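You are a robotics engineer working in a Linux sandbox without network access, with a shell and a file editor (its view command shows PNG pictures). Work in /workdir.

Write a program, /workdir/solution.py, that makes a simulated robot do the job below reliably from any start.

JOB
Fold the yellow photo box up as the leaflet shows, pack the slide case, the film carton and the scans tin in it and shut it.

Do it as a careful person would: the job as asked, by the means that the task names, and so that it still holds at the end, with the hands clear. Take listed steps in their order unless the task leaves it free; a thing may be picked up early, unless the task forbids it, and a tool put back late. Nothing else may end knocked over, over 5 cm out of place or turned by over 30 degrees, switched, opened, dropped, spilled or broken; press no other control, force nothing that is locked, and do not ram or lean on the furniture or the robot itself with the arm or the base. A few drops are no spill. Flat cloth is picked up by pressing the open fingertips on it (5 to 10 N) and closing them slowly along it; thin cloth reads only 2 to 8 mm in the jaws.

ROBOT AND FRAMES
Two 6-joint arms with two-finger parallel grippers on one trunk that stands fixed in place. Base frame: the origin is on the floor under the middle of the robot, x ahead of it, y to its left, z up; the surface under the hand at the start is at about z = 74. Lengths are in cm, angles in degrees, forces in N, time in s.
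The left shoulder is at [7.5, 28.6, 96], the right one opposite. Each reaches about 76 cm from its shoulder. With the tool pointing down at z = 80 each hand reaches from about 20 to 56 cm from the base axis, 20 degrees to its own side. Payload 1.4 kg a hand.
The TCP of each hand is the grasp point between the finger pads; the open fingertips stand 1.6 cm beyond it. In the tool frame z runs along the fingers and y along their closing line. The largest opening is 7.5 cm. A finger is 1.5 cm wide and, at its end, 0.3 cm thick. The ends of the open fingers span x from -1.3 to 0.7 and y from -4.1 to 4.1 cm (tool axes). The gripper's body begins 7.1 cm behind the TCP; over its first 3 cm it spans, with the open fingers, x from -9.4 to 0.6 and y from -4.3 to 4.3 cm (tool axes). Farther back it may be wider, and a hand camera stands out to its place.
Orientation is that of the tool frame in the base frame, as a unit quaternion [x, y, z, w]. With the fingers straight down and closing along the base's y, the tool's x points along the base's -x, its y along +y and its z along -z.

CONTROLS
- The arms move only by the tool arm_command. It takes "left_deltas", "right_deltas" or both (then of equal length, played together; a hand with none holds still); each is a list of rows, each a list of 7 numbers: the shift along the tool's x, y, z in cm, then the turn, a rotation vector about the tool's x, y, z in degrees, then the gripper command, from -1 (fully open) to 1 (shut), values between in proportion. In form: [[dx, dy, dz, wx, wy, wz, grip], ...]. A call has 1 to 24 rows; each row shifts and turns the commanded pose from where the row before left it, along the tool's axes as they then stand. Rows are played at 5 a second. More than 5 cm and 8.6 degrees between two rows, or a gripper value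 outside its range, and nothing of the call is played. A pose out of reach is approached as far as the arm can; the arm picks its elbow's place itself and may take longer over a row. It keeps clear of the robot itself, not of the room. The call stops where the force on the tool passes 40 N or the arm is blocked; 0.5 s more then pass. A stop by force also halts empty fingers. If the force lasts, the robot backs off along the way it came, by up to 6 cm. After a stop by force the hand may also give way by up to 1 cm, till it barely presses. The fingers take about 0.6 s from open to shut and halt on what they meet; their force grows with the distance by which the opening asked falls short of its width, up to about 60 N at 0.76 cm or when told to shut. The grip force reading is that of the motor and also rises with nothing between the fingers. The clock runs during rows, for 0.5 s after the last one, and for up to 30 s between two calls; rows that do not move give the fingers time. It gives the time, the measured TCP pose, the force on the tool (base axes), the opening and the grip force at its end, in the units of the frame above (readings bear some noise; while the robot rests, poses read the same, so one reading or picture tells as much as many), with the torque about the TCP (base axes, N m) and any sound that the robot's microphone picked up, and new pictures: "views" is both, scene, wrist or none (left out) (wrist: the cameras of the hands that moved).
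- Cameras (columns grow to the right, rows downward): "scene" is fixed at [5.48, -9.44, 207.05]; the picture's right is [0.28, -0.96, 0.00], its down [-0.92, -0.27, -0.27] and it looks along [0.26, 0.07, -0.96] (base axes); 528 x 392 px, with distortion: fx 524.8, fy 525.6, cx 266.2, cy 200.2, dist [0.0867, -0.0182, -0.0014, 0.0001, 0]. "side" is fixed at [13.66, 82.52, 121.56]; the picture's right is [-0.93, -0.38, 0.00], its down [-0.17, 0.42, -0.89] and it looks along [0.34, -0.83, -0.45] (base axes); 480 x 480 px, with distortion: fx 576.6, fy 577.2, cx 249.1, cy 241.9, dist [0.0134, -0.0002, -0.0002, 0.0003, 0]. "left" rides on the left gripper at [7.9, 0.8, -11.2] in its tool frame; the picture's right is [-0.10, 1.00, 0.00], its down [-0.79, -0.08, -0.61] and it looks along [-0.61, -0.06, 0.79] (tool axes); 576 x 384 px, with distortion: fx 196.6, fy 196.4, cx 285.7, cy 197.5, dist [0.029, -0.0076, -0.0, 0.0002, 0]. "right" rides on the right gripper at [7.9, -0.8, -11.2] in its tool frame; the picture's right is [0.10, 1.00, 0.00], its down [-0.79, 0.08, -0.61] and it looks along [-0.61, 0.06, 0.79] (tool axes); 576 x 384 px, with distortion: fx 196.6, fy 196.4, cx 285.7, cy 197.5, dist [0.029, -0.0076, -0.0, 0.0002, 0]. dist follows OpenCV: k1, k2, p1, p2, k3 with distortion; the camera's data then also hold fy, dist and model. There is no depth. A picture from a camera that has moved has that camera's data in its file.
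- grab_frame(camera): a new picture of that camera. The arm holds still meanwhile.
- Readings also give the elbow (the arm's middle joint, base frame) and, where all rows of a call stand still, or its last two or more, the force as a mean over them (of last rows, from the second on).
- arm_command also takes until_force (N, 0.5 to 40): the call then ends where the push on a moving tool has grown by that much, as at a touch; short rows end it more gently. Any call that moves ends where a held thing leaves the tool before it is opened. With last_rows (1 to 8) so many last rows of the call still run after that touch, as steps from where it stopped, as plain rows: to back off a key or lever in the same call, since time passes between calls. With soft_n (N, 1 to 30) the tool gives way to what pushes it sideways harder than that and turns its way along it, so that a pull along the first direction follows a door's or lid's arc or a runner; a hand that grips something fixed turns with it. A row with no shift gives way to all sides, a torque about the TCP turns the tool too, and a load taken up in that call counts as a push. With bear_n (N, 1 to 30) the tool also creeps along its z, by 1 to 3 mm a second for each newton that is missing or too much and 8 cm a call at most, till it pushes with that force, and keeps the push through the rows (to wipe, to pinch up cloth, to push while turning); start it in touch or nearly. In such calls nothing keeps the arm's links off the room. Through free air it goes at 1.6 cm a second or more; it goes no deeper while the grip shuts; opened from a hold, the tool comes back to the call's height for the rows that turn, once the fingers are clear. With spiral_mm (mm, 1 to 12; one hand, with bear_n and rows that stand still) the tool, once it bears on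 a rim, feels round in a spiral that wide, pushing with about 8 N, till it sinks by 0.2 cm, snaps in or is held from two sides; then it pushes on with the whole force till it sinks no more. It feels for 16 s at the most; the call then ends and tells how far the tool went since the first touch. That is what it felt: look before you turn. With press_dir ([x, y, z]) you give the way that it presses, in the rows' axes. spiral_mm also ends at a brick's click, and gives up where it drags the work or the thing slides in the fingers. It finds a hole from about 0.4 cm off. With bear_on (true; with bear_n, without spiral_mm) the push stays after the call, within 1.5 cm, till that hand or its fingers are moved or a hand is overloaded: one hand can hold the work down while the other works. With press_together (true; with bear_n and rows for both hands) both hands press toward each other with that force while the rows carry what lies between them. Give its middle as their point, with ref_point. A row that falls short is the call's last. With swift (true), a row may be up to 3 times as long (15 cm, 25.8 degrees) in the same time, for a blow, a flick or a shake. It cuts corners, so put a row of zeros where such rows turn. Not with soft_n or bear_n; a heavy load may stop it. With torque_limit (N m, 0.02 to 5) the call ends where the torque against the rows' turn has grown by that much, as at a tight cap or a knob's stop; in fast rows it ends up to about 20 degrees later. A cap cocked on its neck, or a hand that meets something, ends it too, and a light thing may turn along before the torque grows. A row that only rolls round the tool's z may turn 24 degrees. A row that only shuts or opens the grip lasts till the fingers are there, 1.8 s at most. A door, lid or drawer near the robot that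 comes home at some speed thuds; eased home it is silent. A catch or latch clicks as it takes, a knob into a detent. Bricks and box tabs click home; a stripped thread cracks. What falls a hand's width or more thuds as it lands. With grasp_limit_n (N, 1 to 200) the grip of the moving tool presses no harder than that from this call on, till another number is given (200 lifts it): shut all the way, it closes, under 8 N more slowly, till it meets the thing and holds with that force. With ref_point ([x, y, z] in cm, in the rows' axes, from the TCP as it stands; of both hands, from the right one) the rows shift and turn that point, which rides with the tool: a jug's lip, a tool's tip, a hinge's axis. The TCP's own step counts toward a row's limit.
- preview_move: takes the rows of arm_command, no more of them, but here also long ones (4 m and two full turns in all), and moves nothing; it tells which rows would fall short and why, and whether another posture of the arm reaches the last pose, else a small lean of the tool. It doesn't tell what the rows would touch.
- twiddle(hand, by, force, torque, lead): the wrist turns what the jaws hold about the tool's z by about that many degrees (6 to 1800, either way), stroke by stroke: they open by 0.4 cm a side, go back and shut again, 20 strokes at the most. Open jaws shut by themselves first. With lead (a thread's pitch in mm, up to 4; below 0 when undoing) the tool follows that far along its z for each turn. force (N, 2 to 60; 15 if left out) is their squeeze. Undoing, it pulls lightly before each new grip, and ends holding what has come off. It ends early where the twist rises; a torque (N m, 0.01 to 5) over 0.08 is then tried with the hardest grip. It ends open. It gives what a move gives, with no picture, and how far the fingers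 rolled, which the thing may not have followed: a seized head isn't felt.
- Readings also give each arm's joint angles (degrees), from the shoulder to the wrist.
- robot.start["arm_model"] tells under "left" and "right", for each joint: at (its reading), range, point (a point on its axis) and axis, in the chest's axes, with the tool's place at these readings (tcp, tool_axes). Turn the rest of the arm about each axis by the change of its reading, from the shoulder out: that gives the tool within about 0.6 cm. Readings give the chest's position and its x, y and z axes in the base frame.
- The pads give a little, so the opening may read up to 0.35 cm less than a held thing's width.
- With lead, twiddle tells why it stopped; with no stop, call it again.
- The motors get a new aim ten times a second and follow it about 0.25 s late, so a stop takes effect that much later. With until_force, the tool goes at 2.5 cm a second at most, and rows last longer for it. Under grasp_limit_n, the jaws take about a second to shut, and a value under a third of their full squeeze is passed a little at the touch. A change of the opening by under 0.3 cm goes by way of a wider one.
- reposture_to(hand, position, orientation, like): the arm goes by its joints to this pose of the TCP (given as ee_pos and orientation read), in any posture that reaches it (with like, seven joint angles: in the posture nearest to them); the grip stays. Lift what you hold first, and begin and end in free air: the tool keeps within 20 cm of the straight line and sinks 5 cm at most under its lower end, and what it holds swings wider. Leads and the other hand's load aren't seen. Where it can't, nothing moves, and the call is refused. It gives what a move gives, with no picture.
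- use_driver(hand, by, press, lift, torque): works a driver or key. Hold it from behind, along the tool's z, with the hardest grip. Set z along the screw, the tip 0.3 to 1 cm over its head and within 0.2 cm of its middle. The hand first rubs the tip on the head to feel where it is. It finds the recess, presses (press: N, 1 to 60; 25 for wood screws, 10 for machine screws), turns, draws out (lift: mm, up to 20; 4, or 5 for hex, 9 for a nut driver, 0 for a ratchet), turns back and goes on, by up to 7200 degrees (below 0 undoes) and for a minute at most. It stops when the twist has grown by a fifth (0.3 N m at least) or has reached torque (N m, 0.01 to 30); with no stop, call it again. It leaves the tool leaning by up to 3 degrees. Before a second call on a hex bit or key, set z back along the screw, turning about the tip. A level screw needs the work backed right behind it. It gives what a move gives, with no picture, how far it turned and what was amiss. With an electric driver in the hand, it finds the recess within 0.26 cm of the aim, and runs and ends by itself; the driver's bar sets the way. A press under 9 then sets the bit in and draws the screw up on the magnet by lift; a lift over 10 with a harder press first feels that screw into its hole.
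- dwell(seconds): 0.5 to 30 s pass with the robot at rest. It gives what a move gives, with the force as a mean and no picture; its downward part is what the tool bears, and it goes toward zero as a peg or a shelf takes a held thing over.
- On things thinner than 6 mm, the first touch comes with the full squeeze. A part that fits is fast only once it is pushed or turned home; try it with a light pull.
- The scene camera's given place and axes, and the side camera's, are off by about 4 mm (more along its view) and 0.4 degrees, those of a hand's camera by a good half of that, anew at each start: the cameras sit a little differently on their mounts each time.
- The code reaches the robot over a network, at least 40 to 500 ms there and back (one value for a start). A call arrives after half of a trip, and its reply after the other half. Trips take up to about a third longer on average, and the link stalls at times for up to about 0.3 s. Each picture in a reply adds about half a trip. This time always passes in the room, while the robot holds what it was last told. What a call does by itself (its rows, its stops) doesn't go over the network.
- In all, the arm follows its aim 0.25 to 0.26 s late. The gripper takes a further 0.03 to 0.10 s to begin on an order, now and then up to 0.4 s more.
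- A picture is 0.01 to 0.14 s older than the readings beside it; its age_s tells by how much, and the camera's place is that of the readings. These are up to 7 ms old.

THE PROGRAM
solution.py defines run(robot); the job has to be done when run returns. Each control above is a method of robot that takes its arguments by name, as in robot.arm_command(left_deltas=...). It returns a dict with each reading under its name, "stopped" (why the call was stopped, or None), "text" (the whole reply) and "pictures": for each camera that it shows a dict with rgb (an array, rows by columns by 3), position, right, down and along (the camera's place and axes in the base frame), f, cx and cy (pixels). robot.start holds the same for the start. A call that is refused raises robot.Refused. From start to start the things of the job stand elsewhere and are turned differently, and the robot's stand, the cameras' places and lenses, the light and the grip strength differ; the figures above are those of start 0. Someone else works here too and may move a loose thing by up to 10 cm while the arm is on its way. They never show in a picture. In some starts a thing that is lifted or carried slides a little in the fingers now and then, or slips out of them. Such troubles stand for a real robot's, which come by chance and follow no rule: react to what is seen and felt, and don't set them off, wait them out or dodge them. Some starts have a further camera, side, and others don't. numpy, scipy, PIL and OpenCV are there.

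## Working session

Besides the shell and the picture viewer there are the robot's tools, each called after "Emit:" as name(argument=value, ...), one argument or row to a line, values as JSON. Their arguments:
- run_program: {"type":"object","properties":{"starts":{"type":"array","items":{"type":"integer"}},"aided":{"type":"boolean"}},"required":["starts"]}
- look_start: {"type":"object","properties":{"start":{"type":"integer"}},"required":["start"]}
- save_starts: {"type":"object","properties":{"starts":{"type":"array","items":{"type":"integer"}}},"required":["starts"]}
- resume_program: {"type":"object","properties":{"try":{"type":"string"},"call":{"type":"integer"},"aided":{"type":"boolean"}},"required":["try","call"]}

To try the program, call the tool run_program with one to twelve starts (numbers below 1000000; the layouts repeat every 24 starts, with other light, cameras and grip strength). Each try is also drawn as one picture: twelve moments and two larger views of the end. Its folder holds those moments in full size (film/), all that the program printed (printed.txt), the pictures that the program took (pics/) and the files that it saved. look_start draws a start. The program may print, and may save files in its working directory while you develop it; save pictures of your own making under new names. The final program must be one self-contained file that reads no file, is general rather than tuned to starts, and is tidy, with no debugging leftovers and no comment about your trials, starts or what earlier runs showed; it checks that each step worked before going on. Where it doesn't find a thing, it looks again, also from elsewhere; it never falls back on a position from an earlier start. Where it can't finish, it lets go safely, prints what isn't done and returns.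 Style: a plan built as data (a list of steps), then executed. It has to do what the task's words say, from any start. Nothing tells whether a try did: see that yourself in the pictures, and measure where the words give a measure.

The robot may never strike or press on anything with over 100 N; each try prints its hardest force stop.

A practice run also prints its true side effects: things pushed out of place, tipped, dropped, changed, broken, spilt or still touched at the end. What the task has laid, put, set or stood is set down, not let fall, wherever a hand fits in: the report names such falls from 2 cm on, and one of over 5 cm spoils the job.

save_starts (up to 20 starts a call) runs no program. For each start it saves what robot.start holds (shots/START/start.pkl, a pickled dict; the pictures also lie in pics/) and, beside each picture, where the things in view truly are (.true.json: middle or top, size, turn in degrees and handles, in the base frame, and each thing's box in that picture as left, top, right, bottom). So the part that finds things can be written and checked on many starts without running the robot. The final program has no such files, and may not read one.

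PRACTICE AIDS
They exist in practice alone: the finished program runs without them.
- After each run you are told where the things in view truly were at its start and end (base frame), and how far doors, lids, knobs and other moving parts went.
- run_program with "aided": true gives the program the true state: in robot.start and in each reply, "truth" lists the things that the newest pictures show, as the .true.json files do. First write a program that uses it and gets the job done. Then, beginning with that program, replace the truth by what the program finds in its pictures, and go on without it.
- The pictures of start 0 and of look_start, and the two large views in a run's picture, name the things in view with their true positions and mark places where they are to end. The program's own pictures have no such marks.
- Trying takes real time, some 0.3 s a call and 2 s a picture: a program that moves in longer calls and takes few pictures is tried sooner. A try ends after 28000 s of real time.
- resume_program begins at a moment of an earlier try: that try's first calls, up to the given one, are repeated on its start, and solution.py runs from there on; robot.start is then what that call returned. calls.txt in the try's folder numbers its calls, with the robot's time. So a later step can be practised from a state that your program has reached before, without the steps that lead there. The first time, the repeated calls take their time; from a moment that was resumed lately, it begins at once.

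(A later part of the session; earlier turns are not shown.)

```bash
cd /workdir && ls && wc -l src/* dev/*.py && cat mk.sh && cat src/a_geom.py src/b_arm.py src/c_box.py
```

```text
dev
dry.py
lf.sh
lg.sh
mk.sh
mo.sh
pics
runs
shots
solution.py
src
start0
tr.py
v
    64 src/a_geom.py
   100 src/b_arm.py
    92 src/c_box.py
   293 src/d_vision.py
   116 src/e_arms.py
   216 src/f_plan.py
   314 src/g_job.py
    71 dev/aid.py
     4 dev/ang.py
    41 dev/base0.py
    55 dev/base1.py
   107 dev/bot.py
    17 dev/cam.py
    18 dev/e1.py
    17 dev/e2.py
    26 dev/e3.py
    36 dev/e4.py
    10 dev/e5.py
    13 dev/e6.py
    17 dev/e7.py
    59 dev/fitcol.py
    13 dev/fitk.py
    19 dev/fitk2.py
    32 dev/fitkin.py
    10 dev/idn.py
    62 dev/kin.py
    17 dev/mont.py
     9 dev/orth.py
    29 dev/outl.py
    12 dev/pin.py
    20 dev/reach1.py
    31 dev/reach2.py
     5 dev/rec.py
    20 dev/rect.py
    34 dev/tap.py
    24 dev/top.py
    51 dev/v1.py
    27 dev/v2.py
    35 dev/v3.py
    28 dev/v4.py
    18 dev/v5.py
    14 dev/v6.py
    16 dev/v7.py
    21 dev/x1.py
     4 dev/x2.py
    35 dev/x3.py
  2272 total
#!/bin/bash
# mk.sh experiment.py [RUN CALL]...  (RUN CALL: embed the state saved at that call, for resume_program)
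cat src/[a-h]_*.py dev/tap.py dev/aid.py dev/ang.py > solution.py
x=$1; shift
if [ -n "$1" ]; then python3 - "$@" >> solution.py <<'EOP'
import glob,base64,zlib,sys
a=sys.argv[1:]
print('STATE=%r'%[base64.b64encode(zlib.compress(open(glob.glob(f'runs/{r}*/state_{c}_*.pkl')[0],'rb').read())) for r,c in zip(a[::2],a[1::2])])
EOP
fi
cat $x >> solution.py
"""Folds the yellow photo box as its leaflet shows, packs three things in it and shuts it.

Lengths are in cm, angles in degrees.  The box frame has its origin on the table under the
middle of the base, -y toward the front wall and +y toward the lid.  A pose is a pair (p, R).
"""
import cv2
import numpy as np
from scipy.ndimage import map_coordinates
from scipy.spatial import cKDTree
from scipy.spatial.distance import cdist
from scipy.spatial.transform import Rotation

# ---------------------------------------------------------------- geometry
X, Y, Z = np.eye(3)


def sind(a):
    return np.sin(np.radians(a))


def cosd(a):
    return np.cos(np.radians(a))


def norm(v):
    return np.linalg.norm(v, axis=-1)


def unit(v):
    return v / np.maximum(norm(v), 1e-9)[..., None]


def turn(axis, angle=1.0):
    """Rotation matrices for the rotation vectors axis * angle (any number of them)."""
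    v = np.radians(np.asarray(axis, float) * np.asarray(angle, float)[..., None])
    return Rotation.from_rotvec(v.reshape(-1, 3)).as_matrix().reshape(v.shape + (3,))


def rotvec(R):
    return Rotation.from_matrix(R.reshape(-1, 3, 3)).as_rotvec(degrees=True).reshape(R.shape[:-1])


def apply(R, v):
    return np.einsum('...ij,...j->...i', R, v)


def transposed(R):
    return np.swapaxes(R, -1, -2)


def heading(v):
    return np.degrees(np.arctan2(v[..., 1], v[..., 0]))


def segment_gap(a, b, c, d):
    """Distance between the segments a-b and c-d."""
    u, v, w = b - a, d - c, a - c
    uu, vv, uv, uw, vw = (np.einsum('...i,...i', m, n) for m, n in ((u, u), (v, v), (u, v), (u, w), (v, w)))
    s = np.clip((uv * vw - vv * uw) / (uu * vv - uv * uv + 1e-9), 0, 1)
    t = np.clip((uv * s + vw) / (vv + 1e-9), 0, 1)
    s = np.clip((uv * t - uw) / (uu + 1e-9), 0, 1)
    return norm(w + s[..., None] * u - t[..., None] * v)


# ---------------------------------------------------------------- the arms
HANDS = {'left': 1, 'right': -1}
OTHER = {'left': 'right', 'right': 'left'}
JOINT_RANGE = np.array([[-148, 173], [-88, 118], [2, 175], [-88, 88], [2, 178], [-118, 118.0]])
STIFFNESS = np.array([200, 380, 290, 14, 11, 9.0])      # N m per radian
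TCP = np.array([4.4, 0, 16.63])                         # from the wrist, tool axes
TIP = 1.6                                               # fingertips beyond the TCP
OPEN = 7.5
UPPER_ARM, FOREARM, WRIST = 26.4, np.array([-6, 0, 24.5]), 7.4


def chain(hand, q):
    """Points, axes and link frames of the six joints."""
    s = HANDS[hand]
    p = np.broadcast_to(np.array([6, 30.0 * s, 96]), q.shape[:-1] + (3,))
    R = np.eye(3)
    points, axes, frames = [], [], []
    links = ((-s * Z, 2 * X), (Y, UPPER_ARM * Z), (Y, FOREARM), (Y, WRIST * Z), (-s * X, 0 * X), (-s * Z, TCP))
    for i, (axis, link) in enumerate(links):
        R = R @ turn(axis, q[..., i] - 90 * (i == 4))
        points.append(p)
        axes.append(R @ axis)
        frames.append(R)
        p = p + R @ link
    return np.stack(points + [p], -2), np.stack(axes, -2), frames


def tool_pose(hand, q):
    points, _, frames = chain(hand, q)
    return points[..., 6, :], frames[5]


def joints_for(hand, p, R):
    """Joint angles for tool poses, and how many degrees they keep from the limits."""
    s = HANDS[hand]
    wrist = p - R @ TCP - [6, 30 * s, 96]
    yaw = heading(wrist)
    M = turn(Z, -yaw) @ R
    pitch = np.degrees(np.arctan2(M[..., 0, 2], M[..., 2, 2])) % 360
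    r = norm(wrist[..., :2]) - 2 - WRIST * sind(pitch)
    z = wrist[..., 2] - WRIST * cosd(pitch)
    fore = norm(FOREARM)
    k = (r * r + z * z - UPPER_ARM ** 2 - fore ** 2) / (2 * UPPER_ARM * fore)
    bend = np.degrees(np.arccos(np.clip(k, -1, 1)))
    shoulder = np.degrees(np.arctan2(r, z) - np.arctan2(fore * sind(bend), UPPER_ARM + fore * cosd(bend)))
    elbow = bend + np.degrees(np.arctan2(-FOREARM[0], FOREARM[2]))
    q = np.stack([-s * yaw, shoulder, elbow, pitch - shoulder - elbow,
                  90 + s * np.degrees(np.arcsin(np.clip(M[..., 1, 2], -1, 1))),
                  -s * np.degrees(np.arctan2(M[..., 1, 0], M[..., 1, 1]))], -1)
    margin = np.minimum(q - JOINT_RANGE[:, 0], JOINT_RANGE[:, 1] - q).min(-1)
    return q, np.minimum(margin, bend - 12 - 100 * np.maximum(k - 1, 0))


def spheres_along(rods, spacing):
    """Rows of (link, x, y, z, radius) that fill the given rods."""
    return np.array([[link, *centre, radius] for link, a, b, radius in rods
                     for centre in np.linspace(a, b, int(norm(np.subtract(a, b)) / spacing) + 2)])


# Links: 0 forearm, 1 wrist, 2 gripper body and camera.
ARM_SHAPE = spheres_along([
    (0, (-3, 0, -22), (0, 0, -2), 3.7), (0, (0.6, -1.8, 0.7), (0.6, 1.8, 0.7), 3.2),
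    (1, (-7.5, 0, 0.8), (-3, 0, 0.4), 2.8), (1, (-7.3, 0, -2.3), (1.4, 0, -2.9), 2.8),
    (2, (-4.4, 0, -18.1), (-4.4, 0, -12), 2.9), (2, (-8.6, -3.9, -8.5), (-8.6, 3.9, -8.5), 1.1),
    (2, (-0.6, -4.0, -8.0), (-0.6, 4.0, -8.0), 1.1), (2, (-5.9, -3.7, -8.4), (-3.3, -3.7, -8.4), 1.1),
    (2, (-5.9, 3.7, -8.4), (-3.3, 3.7, -8.4), 1.1), (2, (2, 0, -12.2), (6, 0, -12.2), 0.9),
    (2, (8.6, -0.5, -12.1), (8.6, 0.5, -12.1), 1.7)], 3.0)
# One finger, from its pad's face outward.
FINGER_SHAPE = spheres_along([
    (2, (0.2, 0.25, 1.3), (0.4, 2.3, -6.4), 0.3), (2, (-0.6, 0.25, 1.2), (-9.3, 2.3, -6.2), 0.3),
    (2, (-2.5, 0.3, -0.5), (-9.2, 0.3, -6.2), 0.3), (2, (0.4, 0.3, -1), (0.4, 0.3, -6.4), 0.3)], 2.2)
RADII = np.r_[ARM_SHAPE[:, 4], FINGER_SHAPE[:, 4], FINGER_SHAPE[:, 4]]


def arm_spheres(hand, q, gap):
    """Centres of the spheres that stand for the arm; RADII gives their sizes."""
    points, _, frames = chain(hand, q)
    parts = []
    for link, (point, frame) in enumerate(((3, 2), (4, 3), (6, 5))):
        parts.append(points[..., point, None, :] + ARM_SHAPE[ARM_SHAPE[:, 0] == link, 1:4] @ transposed(frames[frame]))
    finger = FINGER_SHAPE[:, 1:4] + np.asarray(gap)[..., None, None] / 2 * Y
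    for mirror in (1, -1):
        parts.append(points[..., 6, None, :] + (finger * [1, mirror, 1]) @ transposed(frames[5]))
    return np.concatenate(parts, -2)


def trunk_gap(spheres):
    """Clearance between an arm and the robot's own cross beam."""
    out = np.stack([spheres[..., 0] - 16.2, abs(spheres[..., 1]) - 43.7, abs(spheres[..., 2] - 82.7) - 3.7], -1)
    return (norm(np.maximum(out, 0)) + np.minimum(out.max(-1), 0) - RADII).min(-1)


def arms_gap(many, other):
    """Clearance of each arm posture in many from all the postures in other."""
    a, b = many.reshape(-1, 3).astype(np.float32), other.reshape(-1, 3).astype(np.float32)
    radii = np.tile(RADII, len(b) // len(RADII)).astype(np.float32)
    gaps = np.concatenate([(cdist(part, b) - radii).min(1) for part in np.array_split(a, len(a) // 4000 + 1)])
    return (gaps.reshape(many.shape[:-1]) - RADII).min(-1)


# ---------------------------------------------------------------- the blank
CARD = 0.27


class Panel:
    """A convex piece of the flat blank, hinged to its parent."""

    def __init__(self, parent, hinge, out, corners):
        self.parent = parent
        self.hinge = np.array([*hinge, CARD / 2])
        self.out = np.array([*out, 0.0])
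        self.axis = np.cross(self.out, Z)
        corners = np.array([[x, y, CARD / 2] for x, y in corners])
        if np.cross(corners[1] - corners[0], corners[2] - corners[1])[2] < 0:
            corners = corners[::-1]
        self.corners = corners
        edges = np.roll(corners, -1, 0) - corners
        self.normals = unit(np.cross(edges, Z))
        rim = [(c + e * t, n) for c, e, n in zip(corners, edges, self.normals)
               for t in (np.arange(int(norm(e) / 0.4) + 1) + 0.5) / (int(norm(e) / 0.4) + 1)]
        self.rim, self.rim_normals = map(np.array, zip(*rim))
        grid = np.stack(np.meshgrid(np.arange(-13.65, 14, 0.7), np.arange(-18.9, 32, 0.7), CARD / 2), -1).reshape(-1, 3)
        self.face = grid[self.outside(grid) < -0.1]

    def outside(self, points):
        return (points @ self.normals.T - (self.corners * self.normals).sum(1)).max(-1)


def make_panels():
    def strip(y0, w0, y1, w1):
        return [(-w0, y0), (w0, y0), (w1, y1), (-w1, y1)]

    panels = {
        'base': Panel(None, (0, 0), (0, 1), strip(-7.65, 8.65, 7.65, 8.65)),
        'front wall': Panel('base', (0, -7.65), (0, -1), strip(-7.65, 8.78, -12.97, 8.78)),
        'wall top': Panel('front wall', (0, -12.97), (0, -1), strip(-12.97, 8.4, -13.64, 8.4)),
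        'inner wall': Panel('wall top', (0, -13.64), (0, -1), strip(-13.64, 8.4, -18.73, 8.13)),
        'back wall': Panel('base', (0, 7.65), (0, 1), strip(7.65, 8.6, 12.95, 8.6)),
        'lid': Panel('back wall', (0, 12.95), (0, 1), strip(12.95, 8.25, 27.2, 8.25)),
        'flap': Panel('lid', (0, 27.2), (0, 1), strip(27.2, 7.75, 31.75, 6.55))}
    wing = [(8.2, 13.5), (9.2, 13.8), (10.2, 14.6), (11.3, 16.1), (12.7, 18.65), (12.7, 24.9), (8.2, 26.6)]
    ear = [(9.0, 7.33), (13.8, 7.33), (13.8, 11.3), (12.75, 13.28), (9.0, 13.28)]
    for side, s in (('left', -1), ('right', 1)):
        panels[side + ' side'] = Panel('base', (8.65 * s, 0), (s, 0),
                                       [(8.65 * s, -7.33), (13.97 * s, -7.33), (13.97 * s, 7.33), (8.65 * s, 7.33)])
        panels[side + ' wing'] = Panel('lid', (8.2 * s, 21.7), (s, 0), [(x * s, y) for x, y in wing])
        for end, e in (('front', -1), ('back', 1)):
            panels[f'{side} {end} ear'] = Panel(side + ' side', (11.3 * s, 7.33 * e), (0, e),
                                                [(x * s, y * e) for x, y in ear])
    return panels


PANELS = make_panels()


def family(name):
    """A panel and all that hang on it."""
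    return [name] + [kin for child, panel in PANELS.items() if panel.parent == name for kin in family(child)]


def span(name):
    """How far from its hinge a panel ends, with all that hang on it."""
    return max(((PANELS[kin].corners - PANELS[name].hinge) @ PANELS[name].out).max() for kin in family(name))


def panel_poses(angles):
    """For each panel the pose that takes its points on the flat blank into the box frame."""
    poses = {'base': (np.zeros(3), np.eye(3))}
    for name, panel in PANELS.items():
        if panel.parent:
            p, R = poses[panel.parent]
            fold = turn(panel.axis, angles.get(name, 0.0))
            poses[name] = (p + R @ (panel.hinge - fold @ panel.hinge), R @ fold)
    return poses


def card_points(poses, part, names=PANELS):
    return np.vstack([poses[n][0] + getattr(PANELS[n], part) @ poses[n][1].T for n in names])


def card_depth(poses, eye, rays, skip=()):
    """How far along each ray from the eye (box frame) the nearest card lies."""
    depth = np.full(len(rays), np.inf)
    for name, (p, R) in poses.items():
        if name not in skip:
            origin, way = (eye - p) @ R, rays @ R
            t = (CARD / 2 - origin[2]) / np.where(abs(way[:, 2]) < 1e-9, 1e-9, way[:, 2])
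            hit = (t > 0) & (PANELS[name].outside(origin + t[:, None] * way) < 0.02)
            depth = np.where(hit, np.minimum(depth, t), depth)
    return depth
```

```bash
cd /workdir && cat src/d_vision.py src/e_arms.py
```

```text
# ---------------------------------------------------------------- seeing
TABLE = 74.0
HINGES = [name for name in PANELS if name != 'base']


def camera_axes(picture):
    return Rotation.from_matrix(np.array([picture['right'], picture['down'], picture['along']]).T).as_matrix()


class View:
    """A picture, with the joint angles of the arm that took it."""

    def __init__(self, name, picture, mount):
        self.name, self.picture = name, picture
        self.pose = np.array(picture['position'], float), camera_axes(picture)
        if mount:
            R = self.pose[1] @ mount[1].T
            self.joints = joints_for(name, self.pose[0] - R @ mount[0], R)[0]
        self.rgb = picture['rgb'].astype(np.float32)
        red, green, blue = np.moveaxis(self.rgb, -1, 0)
        self.light = (red + green + blue) / 3
        self.tint = green - blue
        self.yellow = np.clip((self.tint / (3 * self.light + 20) - 0.12) / 0.12, 0, 1) * (red > 0.9 * green)
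        self.clear = np.ones(self.light.shape, np.float32)
        self.eye, self.axes = self.pose

    def local(self, points):
        return (points - self.eye) @ self.axes

    def project(self, local):
        """Pixels of points given in the camera's axes; NaN where it cannot see them."""
        c = self.picture
        k1, k2, p1, p2, k3 = c['dist']
        depth = np.where(local[..., 2] > 0.4 * norm(local), local[..., 2], np.nan)
        x, y = local[..., 0] / depth, local[..., 1] / depth
        r = x * x + y * y
        s = 1 + r * (k1 + r * (k2 + r * k3))
        return np.stack([c['cx'] + c['f'] * (x * s + 2 * p1 * x * y + p2 * (r + 2 * x * x)),
                         c['cy'] + c['fy'] * (y * s + 2 * p2 * x * y + p1 * (r + 2 * y * y))], -1)

    def rays(self, pixels):
        c = self.picture
        K = np.array([[c['f'], 0, c['cx']], [0, c['fy'], c['cy']], [0, 0, 1]])
        flat = cv2.undistortPoints(np.asarray(pixels, float).reshape(-1, 1, 2), K, np.array(c['dist'], float))
        return unit(np.c_[flat[:, 0], np.ones(len(flat))])

    def sample(self, image, local):
        """The image's values at points given in the camera's axes; NaN outside it."""
        pixels = np.nan_to_num(self.project(local), nan=-9.0)
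        return map_coordinates(image, [pixels[..., 1], pixels[..., 0]], order=1, cval=np.nan, output=np.float32)

    def hide(self, centres, radii):
        """Marks what these spheres may cover as not clear."""
        local = self.local(centres)
        ahead = (norm(local) > radii + 3) & (local[:, 2] > 0)
        height, width = self.clear.shape
        rays = self.rays(np.stack(np.meshgrid(np.arange(2, width, 4), np.arange(2, height, 4)), -1))
        covered = (rays @ local[ahead].T > np.sqrt(norm(local[ahead]) ** 2 - radii[ahead] ** 2)).any(1)
        self.clear *= 1 - cv2.resize(covered.reshape(-1, len(range(2, width, 4))).astype(np.float32), (width, height))


class Belief:
    """Gaussian estimate of the box (place, hinge angles) and of the errors of arms and cameras."""

    def __init__(self, start):
        self.slots, mean, spread = {}, [], []
        parts = [('box', [0] * 3, [50] * 3)] + [(name, [0], [0.2]) for name in HINGES]
        for hand in HANDS:
            parts += [((hand, 'joints'), [0, 0, 0, -1, 0, 0], [0.7, 0.8, 1.0, 2.5, 1.5, 2.0]),
                      ((hand, 'stand'), [0, 0, 0, 0, -0.8, 0], [0.3, 0.3, 0.3, 0.5, 0.5, 0.2]),
                      ((hand, 'mount'), [0] * 6, [0.2] * 3 + [0.25] * 3), ((hand, 'play'), [0] * 6, [1] * 6)]
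        parts += [(('scene', 'mount'), [0] * 6, [0.5] * 3 + [0.4] * 3), (('scene', 'play'), [0] * 6, [1] * 6)]
        for key, value, sigma in parts:
            self.slots[key] = np.arange(len(mean), len(mean) + len(value))
            mean += value
            spread += sigma
        self.x, self.cov = np.array(mean, float), np.diag(np.square(spread))
        self.mounts = {'scene': None}
        for hand in HANDS:
            R = Rotation.from_quat(start[hand + '_orientation']).as_matrix()
            picture = start['pictures'][hand]
            self.mounts[hand] = R.T @ np.subtract(picture['position'], start[hand + '_ee_pos']), R.T @ camera_axes(picture)

    def __getitem__(self, key):
        return self.x[self.slots[key]]

    def expect(self, key, value=None, spread=None):
        """Sets a part of the estimate and forgets how it depended on the rest."""
        i = self.slots[key]
        if value is not None:
            self.x[i] = value
        if spread is not None:
            self.cov[i], self.cov[:, i] = 0, 0
            self.cov[i, i] = np.square(spread)

    def loosen(self, key, spread):
        i = self.slots[key]
        self.cov[i, i] += np.square(spread)

    def angles(self):
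        return {name: float(self[name][0]) for name in HINGES}

    def box(self):
        x, y, yaw = self['box']
        return np.array([x, y, TABLE]), turn(Z, yaw)

    def true_pose(self, hand, q):
        """Where the tool truly is when its joints read q."""
        p, R = tool_pose(hand, q + self[hand, 'joints'])
        stand, play = self[hand, 'stand'], self[hand, 'play']
        lean = turn(stand[3:])
        return (p - TABLE * Z) @ lean.T + TABLE * Z + stand[:3] + play[:3], turn(play[3:]) @ lean @ R

    def reading_for(self, hand, p, R):
        """What the joints read when the tool truly is at this pose."""
        stand, play = self[hand, 'stand'], self[hand, 'play']
        lean = turn(stand[3:])
        q, _ = joints_for(hand, (p - TABLE * Z - stand[:3] - play[:3]) @ lean + TABLE * Z, lean.T @ turn(-play[3:]) @ R)
        return q - self[hand, 'joints']

    def camera(self, view):
        mount = self[view.name, 'mount']
        if view.name == 'scene':
            mount = mount + self['scene', 'play']
            return view.pose[0] + mount[:3], turn(mount[3:]) @ view.pose[1]
        p, R = self.true_pose(view.name, view.joints)
        offset, axes = self.mounts[view.name]
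        return p + R @ (offset + mount[:3]), R @ turn(mount[3:]) @ axes

    def camera_in_box(self, view):
        (eye, axes), (p, R) = self.camera(view), self.box()
        return (eye - p) @ R, R.T @ axes

    def camera_rates(self, view):
        """How the camera shifts and turns in the box frame as each part of the estimate grows."""
        eye, axes = self.camera_in_box(view)
        shifts, spins = np.zeros((2, len(self.x), 3))
        for key, slot in self.slots.items():
            for i in slot if key == 'box' or key[0] == view.name else ():
                self.x[i] += 0.01
                moved = self.camera_in_box(view)
                self.x[i] -= 0.01
                shifts[i], spins[i] = (moved[0] - eye) / 0.01, np.radians(rotvec(moved[1] @ axes.T)) / 0.01
        return shifts, spins

    def outline(self, view, names, rated=True):
        """The edges of the named panels as the view should show them.

        Gives their points, the outward direction across each (one pixel long), whether card lies
        behind it, and how many pixels it moves outward as each part of the estimate grows.
        """
        poses = panel_poses(self.angles())
        eye, axes = self.camera_in_box(view)
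        points = card_points(poses, 'rim', names)
        owner = np.concatenate([[name] * len(PANELS[name].rim) for name in names])
        outward = np.vstack([PANELS[name].rim_normals @ poses[name][1].T for name in names])
        upward = np.array([poses[name][1][:, 2] for name in owner])
        across = unit(np.cross(np.cross(upward, outward), points - eye))
        across *= np.sign((across * outward).sum(1))[:, None]
        points = points + upward * np.sign((across * upward).sum(1))[:, None] * CARD / 2
        distance = norm(points - eye)
        pixel = (distance / view.picture['f'])[:, None]
        behind = card_depth(poses, eye, unit(points + across * 0.06 - eye))
        free = (behind > distance + 0.7) & (card_depth(poses, eye, unit(points - eye)) > distance - 0.7)
        backed = np.isfinite(card_depth(poses, eye, unit(points + across * pixel * 3 - eye)))
        free &= backed == np.isfinite(behind)
        local = (points - eye) @ axes
        free &= view.sample(view.clear, local) > 0.9
        shifts, spins = self.camera_rates(view) if rated else np.zeros((2, len(self.x), 3))
        rates = -across @ shifts.T - np.cross(points - eye, across) @ spins.T
        for name in names:
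            mine, hinge = owner == name, name
            while hinge != 'base':
                p, R = poses[hinge]
                arm = points[mine] - p - R @ PANELS[hinge].hinge
                rates[mine, self.slots[hinge][0]] = np.radians(np.cross(arm, across[mine]) @ R @ PANELS[hinge].axis)
                hinge = PANELS[hinge].parent
        return local[free], (across * pixel @ axes)[free], backed[free], (rates / pixel)[free], owner[free]

    def fit(self, view, hinges=()):
        """Updates the estimate from the card's edges; gives the share of them that was found."""
        self.expect((view.name, 'play'), 0, [0.15] * 3 + [0.1 if view.name == 'scene' else 0.35] * 3)
        if hinges:
            prior, cov = self.x.copy(), self.cov.copy()
            self.match(view, [name for name in PANELS if not any(name in family(hinge) for hinge in hinges)])
            angles = [self.search(view, hinge) for hinge in hinges]
            self.x, self.cov = prior, cov
            for hinge, angle in zip(hinges, angles):
                self.expect(hinge, angle, 3)
        return self.match(view, list(PANELS))

    def search(self, view, hinge):
        """Sets a hinge to the angle that explains the view best, nearness to the expected one counting a little."""
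        expected, scores = self[hinge][0], {}
        for angle in np.arange(0, 121, 3.0):
            self.expect(hinge, angle)
            local, across, backed = self.outline(view, family(hinge), False)[:3]
            offset, found = find_edges(view, local, across, backed, np.full(len(local), 5), 5)
            support = np.where(found, 1 - abs(offset) / 8, -0.5) * np.where(backed, 0.5, 1)
            scores[angle] = support.sum() - abs(angle - expected) / 8
        self.expect(hinge, max(scores, key=scores.get))
        return self[hinge][0]

    def match(self, view, names):
        prior, stiffness, cov = self.x.copy(), np.linalg.inv(self.cov), self.cov
        for widest in (30, 22, 14, 9, 6, 4, 3):
            local, across, backed, rates, owner = self.outline(view, names)
            if len(local) < 30:
                break
            reach = np.clip(3 * np.sqrt(((rates @ self.cov) * rates).sum(1)), 3, widest)
            offset, found = find_edges(view, local, across, backed, reach, widest)
            step = np.zeros(len(prior))
            for scale in (2, 1, 0.5, 0.5):
                miss = offset - rates @ step
                weight = found / (1 + (miss / (scale * reach)) ** 2) ** 2 / (0.8 * reach) ** 2
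                information = stiffness + rates.T @ (rates * weight[:, None])
                step = np.linalg.solve(information, rates.T @ (weight * offset) + stiffness @ (prior - self.x))
            self.x += step
            cov = np.linalg.inv(information)
        else:
            good = found & (abs(miss) < 2)
            share = good[~backed].sum() / max((~backed).sum(), 40)
            self.seen = {name: (int(good[owner == name].sum()), int((owner == name).sum())) for name in PANELS}
            if share > 0.5:
                self.cov = cov
                return share
        self.x = prior
        return 0.0


def find_edges(view, local, across, backed, reach, widest):
    """For each expected edge point: how many pixels outward it truly lies, and whether it was found."""
    steps = np.arange(-widest - 3, widest + 3.1, 0.5)
    line = local[:, None] + across[:, None] * steps[:, None]
    yellow, tint, light = (view.sample(image, line) for image in (view.yellow, view.tint, view.light))
    windows = np.lib.stride_tricks.sliding_window_view(np.stack([yellow, tint, light]), 13, axis=-1)
    inner, outer = windows[..., :6].mean(-1), windows[..., 7:].mean(-1)
    shade = np.minimum(abs(inner[2] - outer[2]) / (inner[2] + outer[2] + 10) * 12, 1.2) * np.minimum(inner[0], outer[0])
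    score = np.nan_to_num(np.where(backed[:, None], shade, inner[0] - outer[0]))
    away = abs(steps[6:-6]) / reach[:, None]
    best = np.where(away > 1, -1, score - 0.2 * away).argmax(1)
    rows = np.arange(len(best))
    profile = np.nan_to_num(np.where(backed[:, None], windows[2][rows, best], windows[1][rows, best]))
    drop = profile[:, :1] - profile[:, -1:]
    inside = np.clip((profile - profile[:, -1:]) / np.where(abs(drop) < 1, 1, drop), 0, 1)
    return steps[best] + 0.5 * (inside.sum(1) - 0.5), score[rows, best] > 0.45


def best_place(looks, points, weights, middle, span, step):
    """The place (x, y, yaw) at which the weighted points collect the most from the (view, image) pairs."""
    score = 0.0
    for _ in range(3):
        xs, ys, yaws = (m + np.arange(-s, s + 1e-6, d) for m, s, d in zip(middle, span, step))
        spots = np.stack(np.meshgrid(xs, ys, TABLE, indexing='ij'), -1).reshape(-1, 1, 3)
        scores = np.array([sum(np.nan_to_num(view.sample(image, view.local(spots + points @ turn(Z, yaw).T))) @ weights
                               for view, image in looks) for yaw in yaws])
        i, j = np.unravel_index(scores.argmax(), scores.shape)
        middle, span, step, score = np.r_[spots[j, 0, :2], yaws[i]], np.array(step), np.array(step) / 3, scores[i, j]
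    return middle, score / abs(weights).sum()


def find_box(views, angles, middle, span):
    """Rough place of the box, folded to these angles, and how well it matches."""
    poses = panel_poses(angles)
    card = card_points(poses, 'face')[::9]
    grid = np.stack(np.meshgrid(np.arange(-18, 19, 2.0), np.arange(-23, 36, 2.0), 0), -1).reshape(-1, 3)
    apart = cKDTree(card_points(poses, 'face')[:, :2]).query(grid[:, :2])[0]
    ring = grid[(apart > 1.2) & (apart < 3.5)]
    looks = [(view, (2 * view.yellow - 1) * view.clear) for view in views]
    return best_place(looks, np.vstack([card, ring]), np.r_[np.ones(len(card)), -np.ones(len(ring))], middle, span, (2.5, 2.5, 8))


def leaflet_face(across, up):
    """Points on the leaflet's face, from the middle of its foot."""
    across, up = np.broadcast_arrays(across, up)
    return np.stack([14.4 * up, across, 26.5 * up], -1).reshape(-1, 3)


def find_leaflet(views):
    across, up = np.linspace(-20, 20, 15), np.linspace(0.03, 0.96, 10)
    face = leaflet_face(across[:, None], up)
    foot = leaflet_face(across, 0)
    ring = np.vstack([foot - 1.2 * X, foot - 2.5 * X, leaflet_face(across, 1.05), leaflet_face(22.2, up), leaflet_face(-22.2, up)])
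    looks = []
    for view in views:
        green = view.rgb[..., 1]
        if (view.yellow > 0.9).sum() > 500:
            bright = (green / np.percentile(green[view.yellow > 0.9], 60) - 0.85) / 0.12
            looks.append((view, np.clip(bright, -1, 1) * view.clear))
    weights = np.r_[np.ones(len(face)), -2 * np.ones(len(ring))]
    return best_place(looks, np.vstack([face, ring]), weights, (60, 15, 0), (27, 36, 56), (3, 3, 8))


# ---------------------------------------------------------------- moving
JOINT_LAG = np.array([0.05, 0.2, 0.15, 0.7, 0.7, 1.2])   # how far friction holds a joint back


class Failed(Exception):
    """A step did not work out."""


class Arms:
    """Moves the hands to true poses, allowing for the soft joints."""

    def __init__(self, robot, belief):
        self.robot, self.belief, self.reading = robot, belief, robot.start
        self.aim = {hand: self.read(hand) for hand in HANDS}
        self.opening = {hand: min(self.gap(hand), OPEN) for hand in HANDS}
        self.goal = {hand: self.joints(hand) for hand in HANDS}
        self.trim = {hand: np.zeros(6) for hand in HANDS}

    def read(self, hand):
        return (np.array(self.reading[hand + '_ee_pos'], float),
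                Rotation.from_quat(self.reading[hand + '_orientation']).as_matrix())

    def joints(self, hand):
        return joints_for(hand, *self.read(hand))[0]

    def pose(self, hand):
        return self.belief.true_pose(hand, self.joints(hand))

    def gap(self, hand):
        return self.reading[hand + '_finger_gap']

    def force(self, hand):
        return np.array(self.reading[hand + '_contact_force'], float)

    def spheres(self, hand):
        return arm_spheres(hand, joints_for(hand, *self.pose(hand))[0], self.gap(hand))

    def grip_value(self, gap):
        return float(np.clip(1 - 2 * gap / OPEN, -1, 1))

    def send(self, hand, rows, **options):
        """Plays rows; gives the reason if they were stopped."""
        for i in range(0, len(rows), 24):
            self.reading = self.robot.arm_command(**{hand + '_deltas': rows[i:i + 24]}, **options)
            if self.reading['stopped'] or 'out of reach' in self.reading['text']:
                self.aim[hand], self.goal[hand] = self.read(hand), self.joints(hand)
                return self.reading['stopped'] or 'out of reach'
        return None

    def follow(self, hand, ps, Rs, gaps=None, pushes=None, points=None, speed=8.0, spin=35.0, rest=0, **options):
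        """Moves through true poses, leaning into the given pushes (N) at the given points."""
        ps, Rs, rows = np.reshape(ps, (-1, 3)), np.reshape(Rs, (-1, 3, 3)), []
        gaps = np.broadcast_to(self.opening[hand] if gaps is None else gaps, len(ps))
        for i, goal in enumerate(self.belief.reading_for(hand, ps, Rs)):
            q = goal + self.trim[hand] + JOINT_LAG * np.tanh((goal - self.goal[hand]) / 0.7)
            if pushes is not None:
                pivots, axes, _ = chain(hand, goal)
                lever = np.reshape(points, (-1, 3))[i] - ps[i] + pivots[6] - pivots[:6]
                q = q + np.degrees((np.cross(lever / 100, np.reshape(pushes, (-1, 3))[i]) * axes).sum(1) / STIFFNESS)
            (p0, R0), (p1, R1) = self.aim[hand], tool_pose(hand, np.clip(q, JOINT_RANGE[:, 0] + 0.5, JOINT_RANGE[:, 1] - 0.5))
            w = rotvec(R0.T @ R1)
            count = int(max(norm(p1 - p0) / speed, norm(w) / spin, abs(gaps[i] - self.opening[hand]) / 10) * 5) + 1
            for k in range(count):
                gap = self.opening[hand] + (gaps[i] - self.opening[hand]) * (k + 1) / count
                rows.append([*((p1 - p0) @ R0 @ turn(w, k / count) / count).tolist(), *(w / count).tolist(), self.grip_value(gap)])
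            self.aim[hand], self.goal[hand], self.opening[hand] = (p1, R1), goal, float(gaps[i])
        return self.send(hand, rows + [[0.0] * 6 + rows[-1][6:]] * rest, **options)

    def grip(self, hand, gap, rows=1, **options):
        self.opening[hand] = gap
        return self.send(hand, [[0.0] * 6 + [self.grip_value(gap)]] * rows, **options)

    def shift(self, hand, way, gap=None, speed=10.0, **options):
        """Shifts the aim by a vector, whatever the hand touches."""
        count = int(norm(way) / speed * 5) + 1
        self.opening[hand] = self.opening[hand] if gap is None else gap
        p, R = self.aim[hand]
        self.aim[hand] = p + way, R
        self.goal[hand] = self.goal[hand] + joints_for(hand, p + way, R)[0] - joints_for(hand, p, R)[0]
        return self.send(hand, [[*(way @ R / count).tolist(), 0.0, 0.0, 0.0, self.grip_value(self.opening[hand])]] * count, **options)

    def settle(self, hand, p, R, gap=None, within=0.2):
        """Goes to a pose in free air and corrects what the joints fall short by."""
        self.follow(hand, p, R, gap, rest=1)
        for _ in range(2):
            if norm(self.pose(hand)[0] - p) < within:
                break
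            miss = self.goal[hand] - self.joints(hand)
            q = joints_for(hand, *self.aim[hand])[0] + miss
            self.trim[hand], kept = q - self.goal[hand], self.trim[hand]
            self.follow(hand, p, R, rest=1)
            self.trim[hand] = kept

    def swing(self, hand, q):
        """Goes by the joints to the posture q."""
        p, R = tool_pose(hand, q)
        try:
            self.reading = self.robot.reposture_to(hand=hand, position=p.tolist(),
                                                   orientation=Rotation.from_matrix(R).as_quat().tolist())
        except self.robot.Refused:
            if self.follow(hand, *self.belief.true_pose(hand, np.linspace(self.joints(hand), q, 9)[1:]), speed=15):
                raise Failed(f'the {hand} arm cannot get there')
            return
        self.aim[hand], self.goal[hand] = (p, R), q

    def wait(self, seconds):
        self.reading = self.robot.dwell(seconds=seconds)

    def bear(self, hand, newtons):
        """Presses straight down, and goes on pressing while the other hand works."""
        down = (-Z @ self.aim[hand][1]).tolist()
        stopped = self.grip(hand, self.opening[hand], rows=7, bear_n=newtons, press_dir=down, bear_on=True)
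        self.aim[hand], self.goal[hand] = self.read(hand), self.joints(hand)
        return stopped
```

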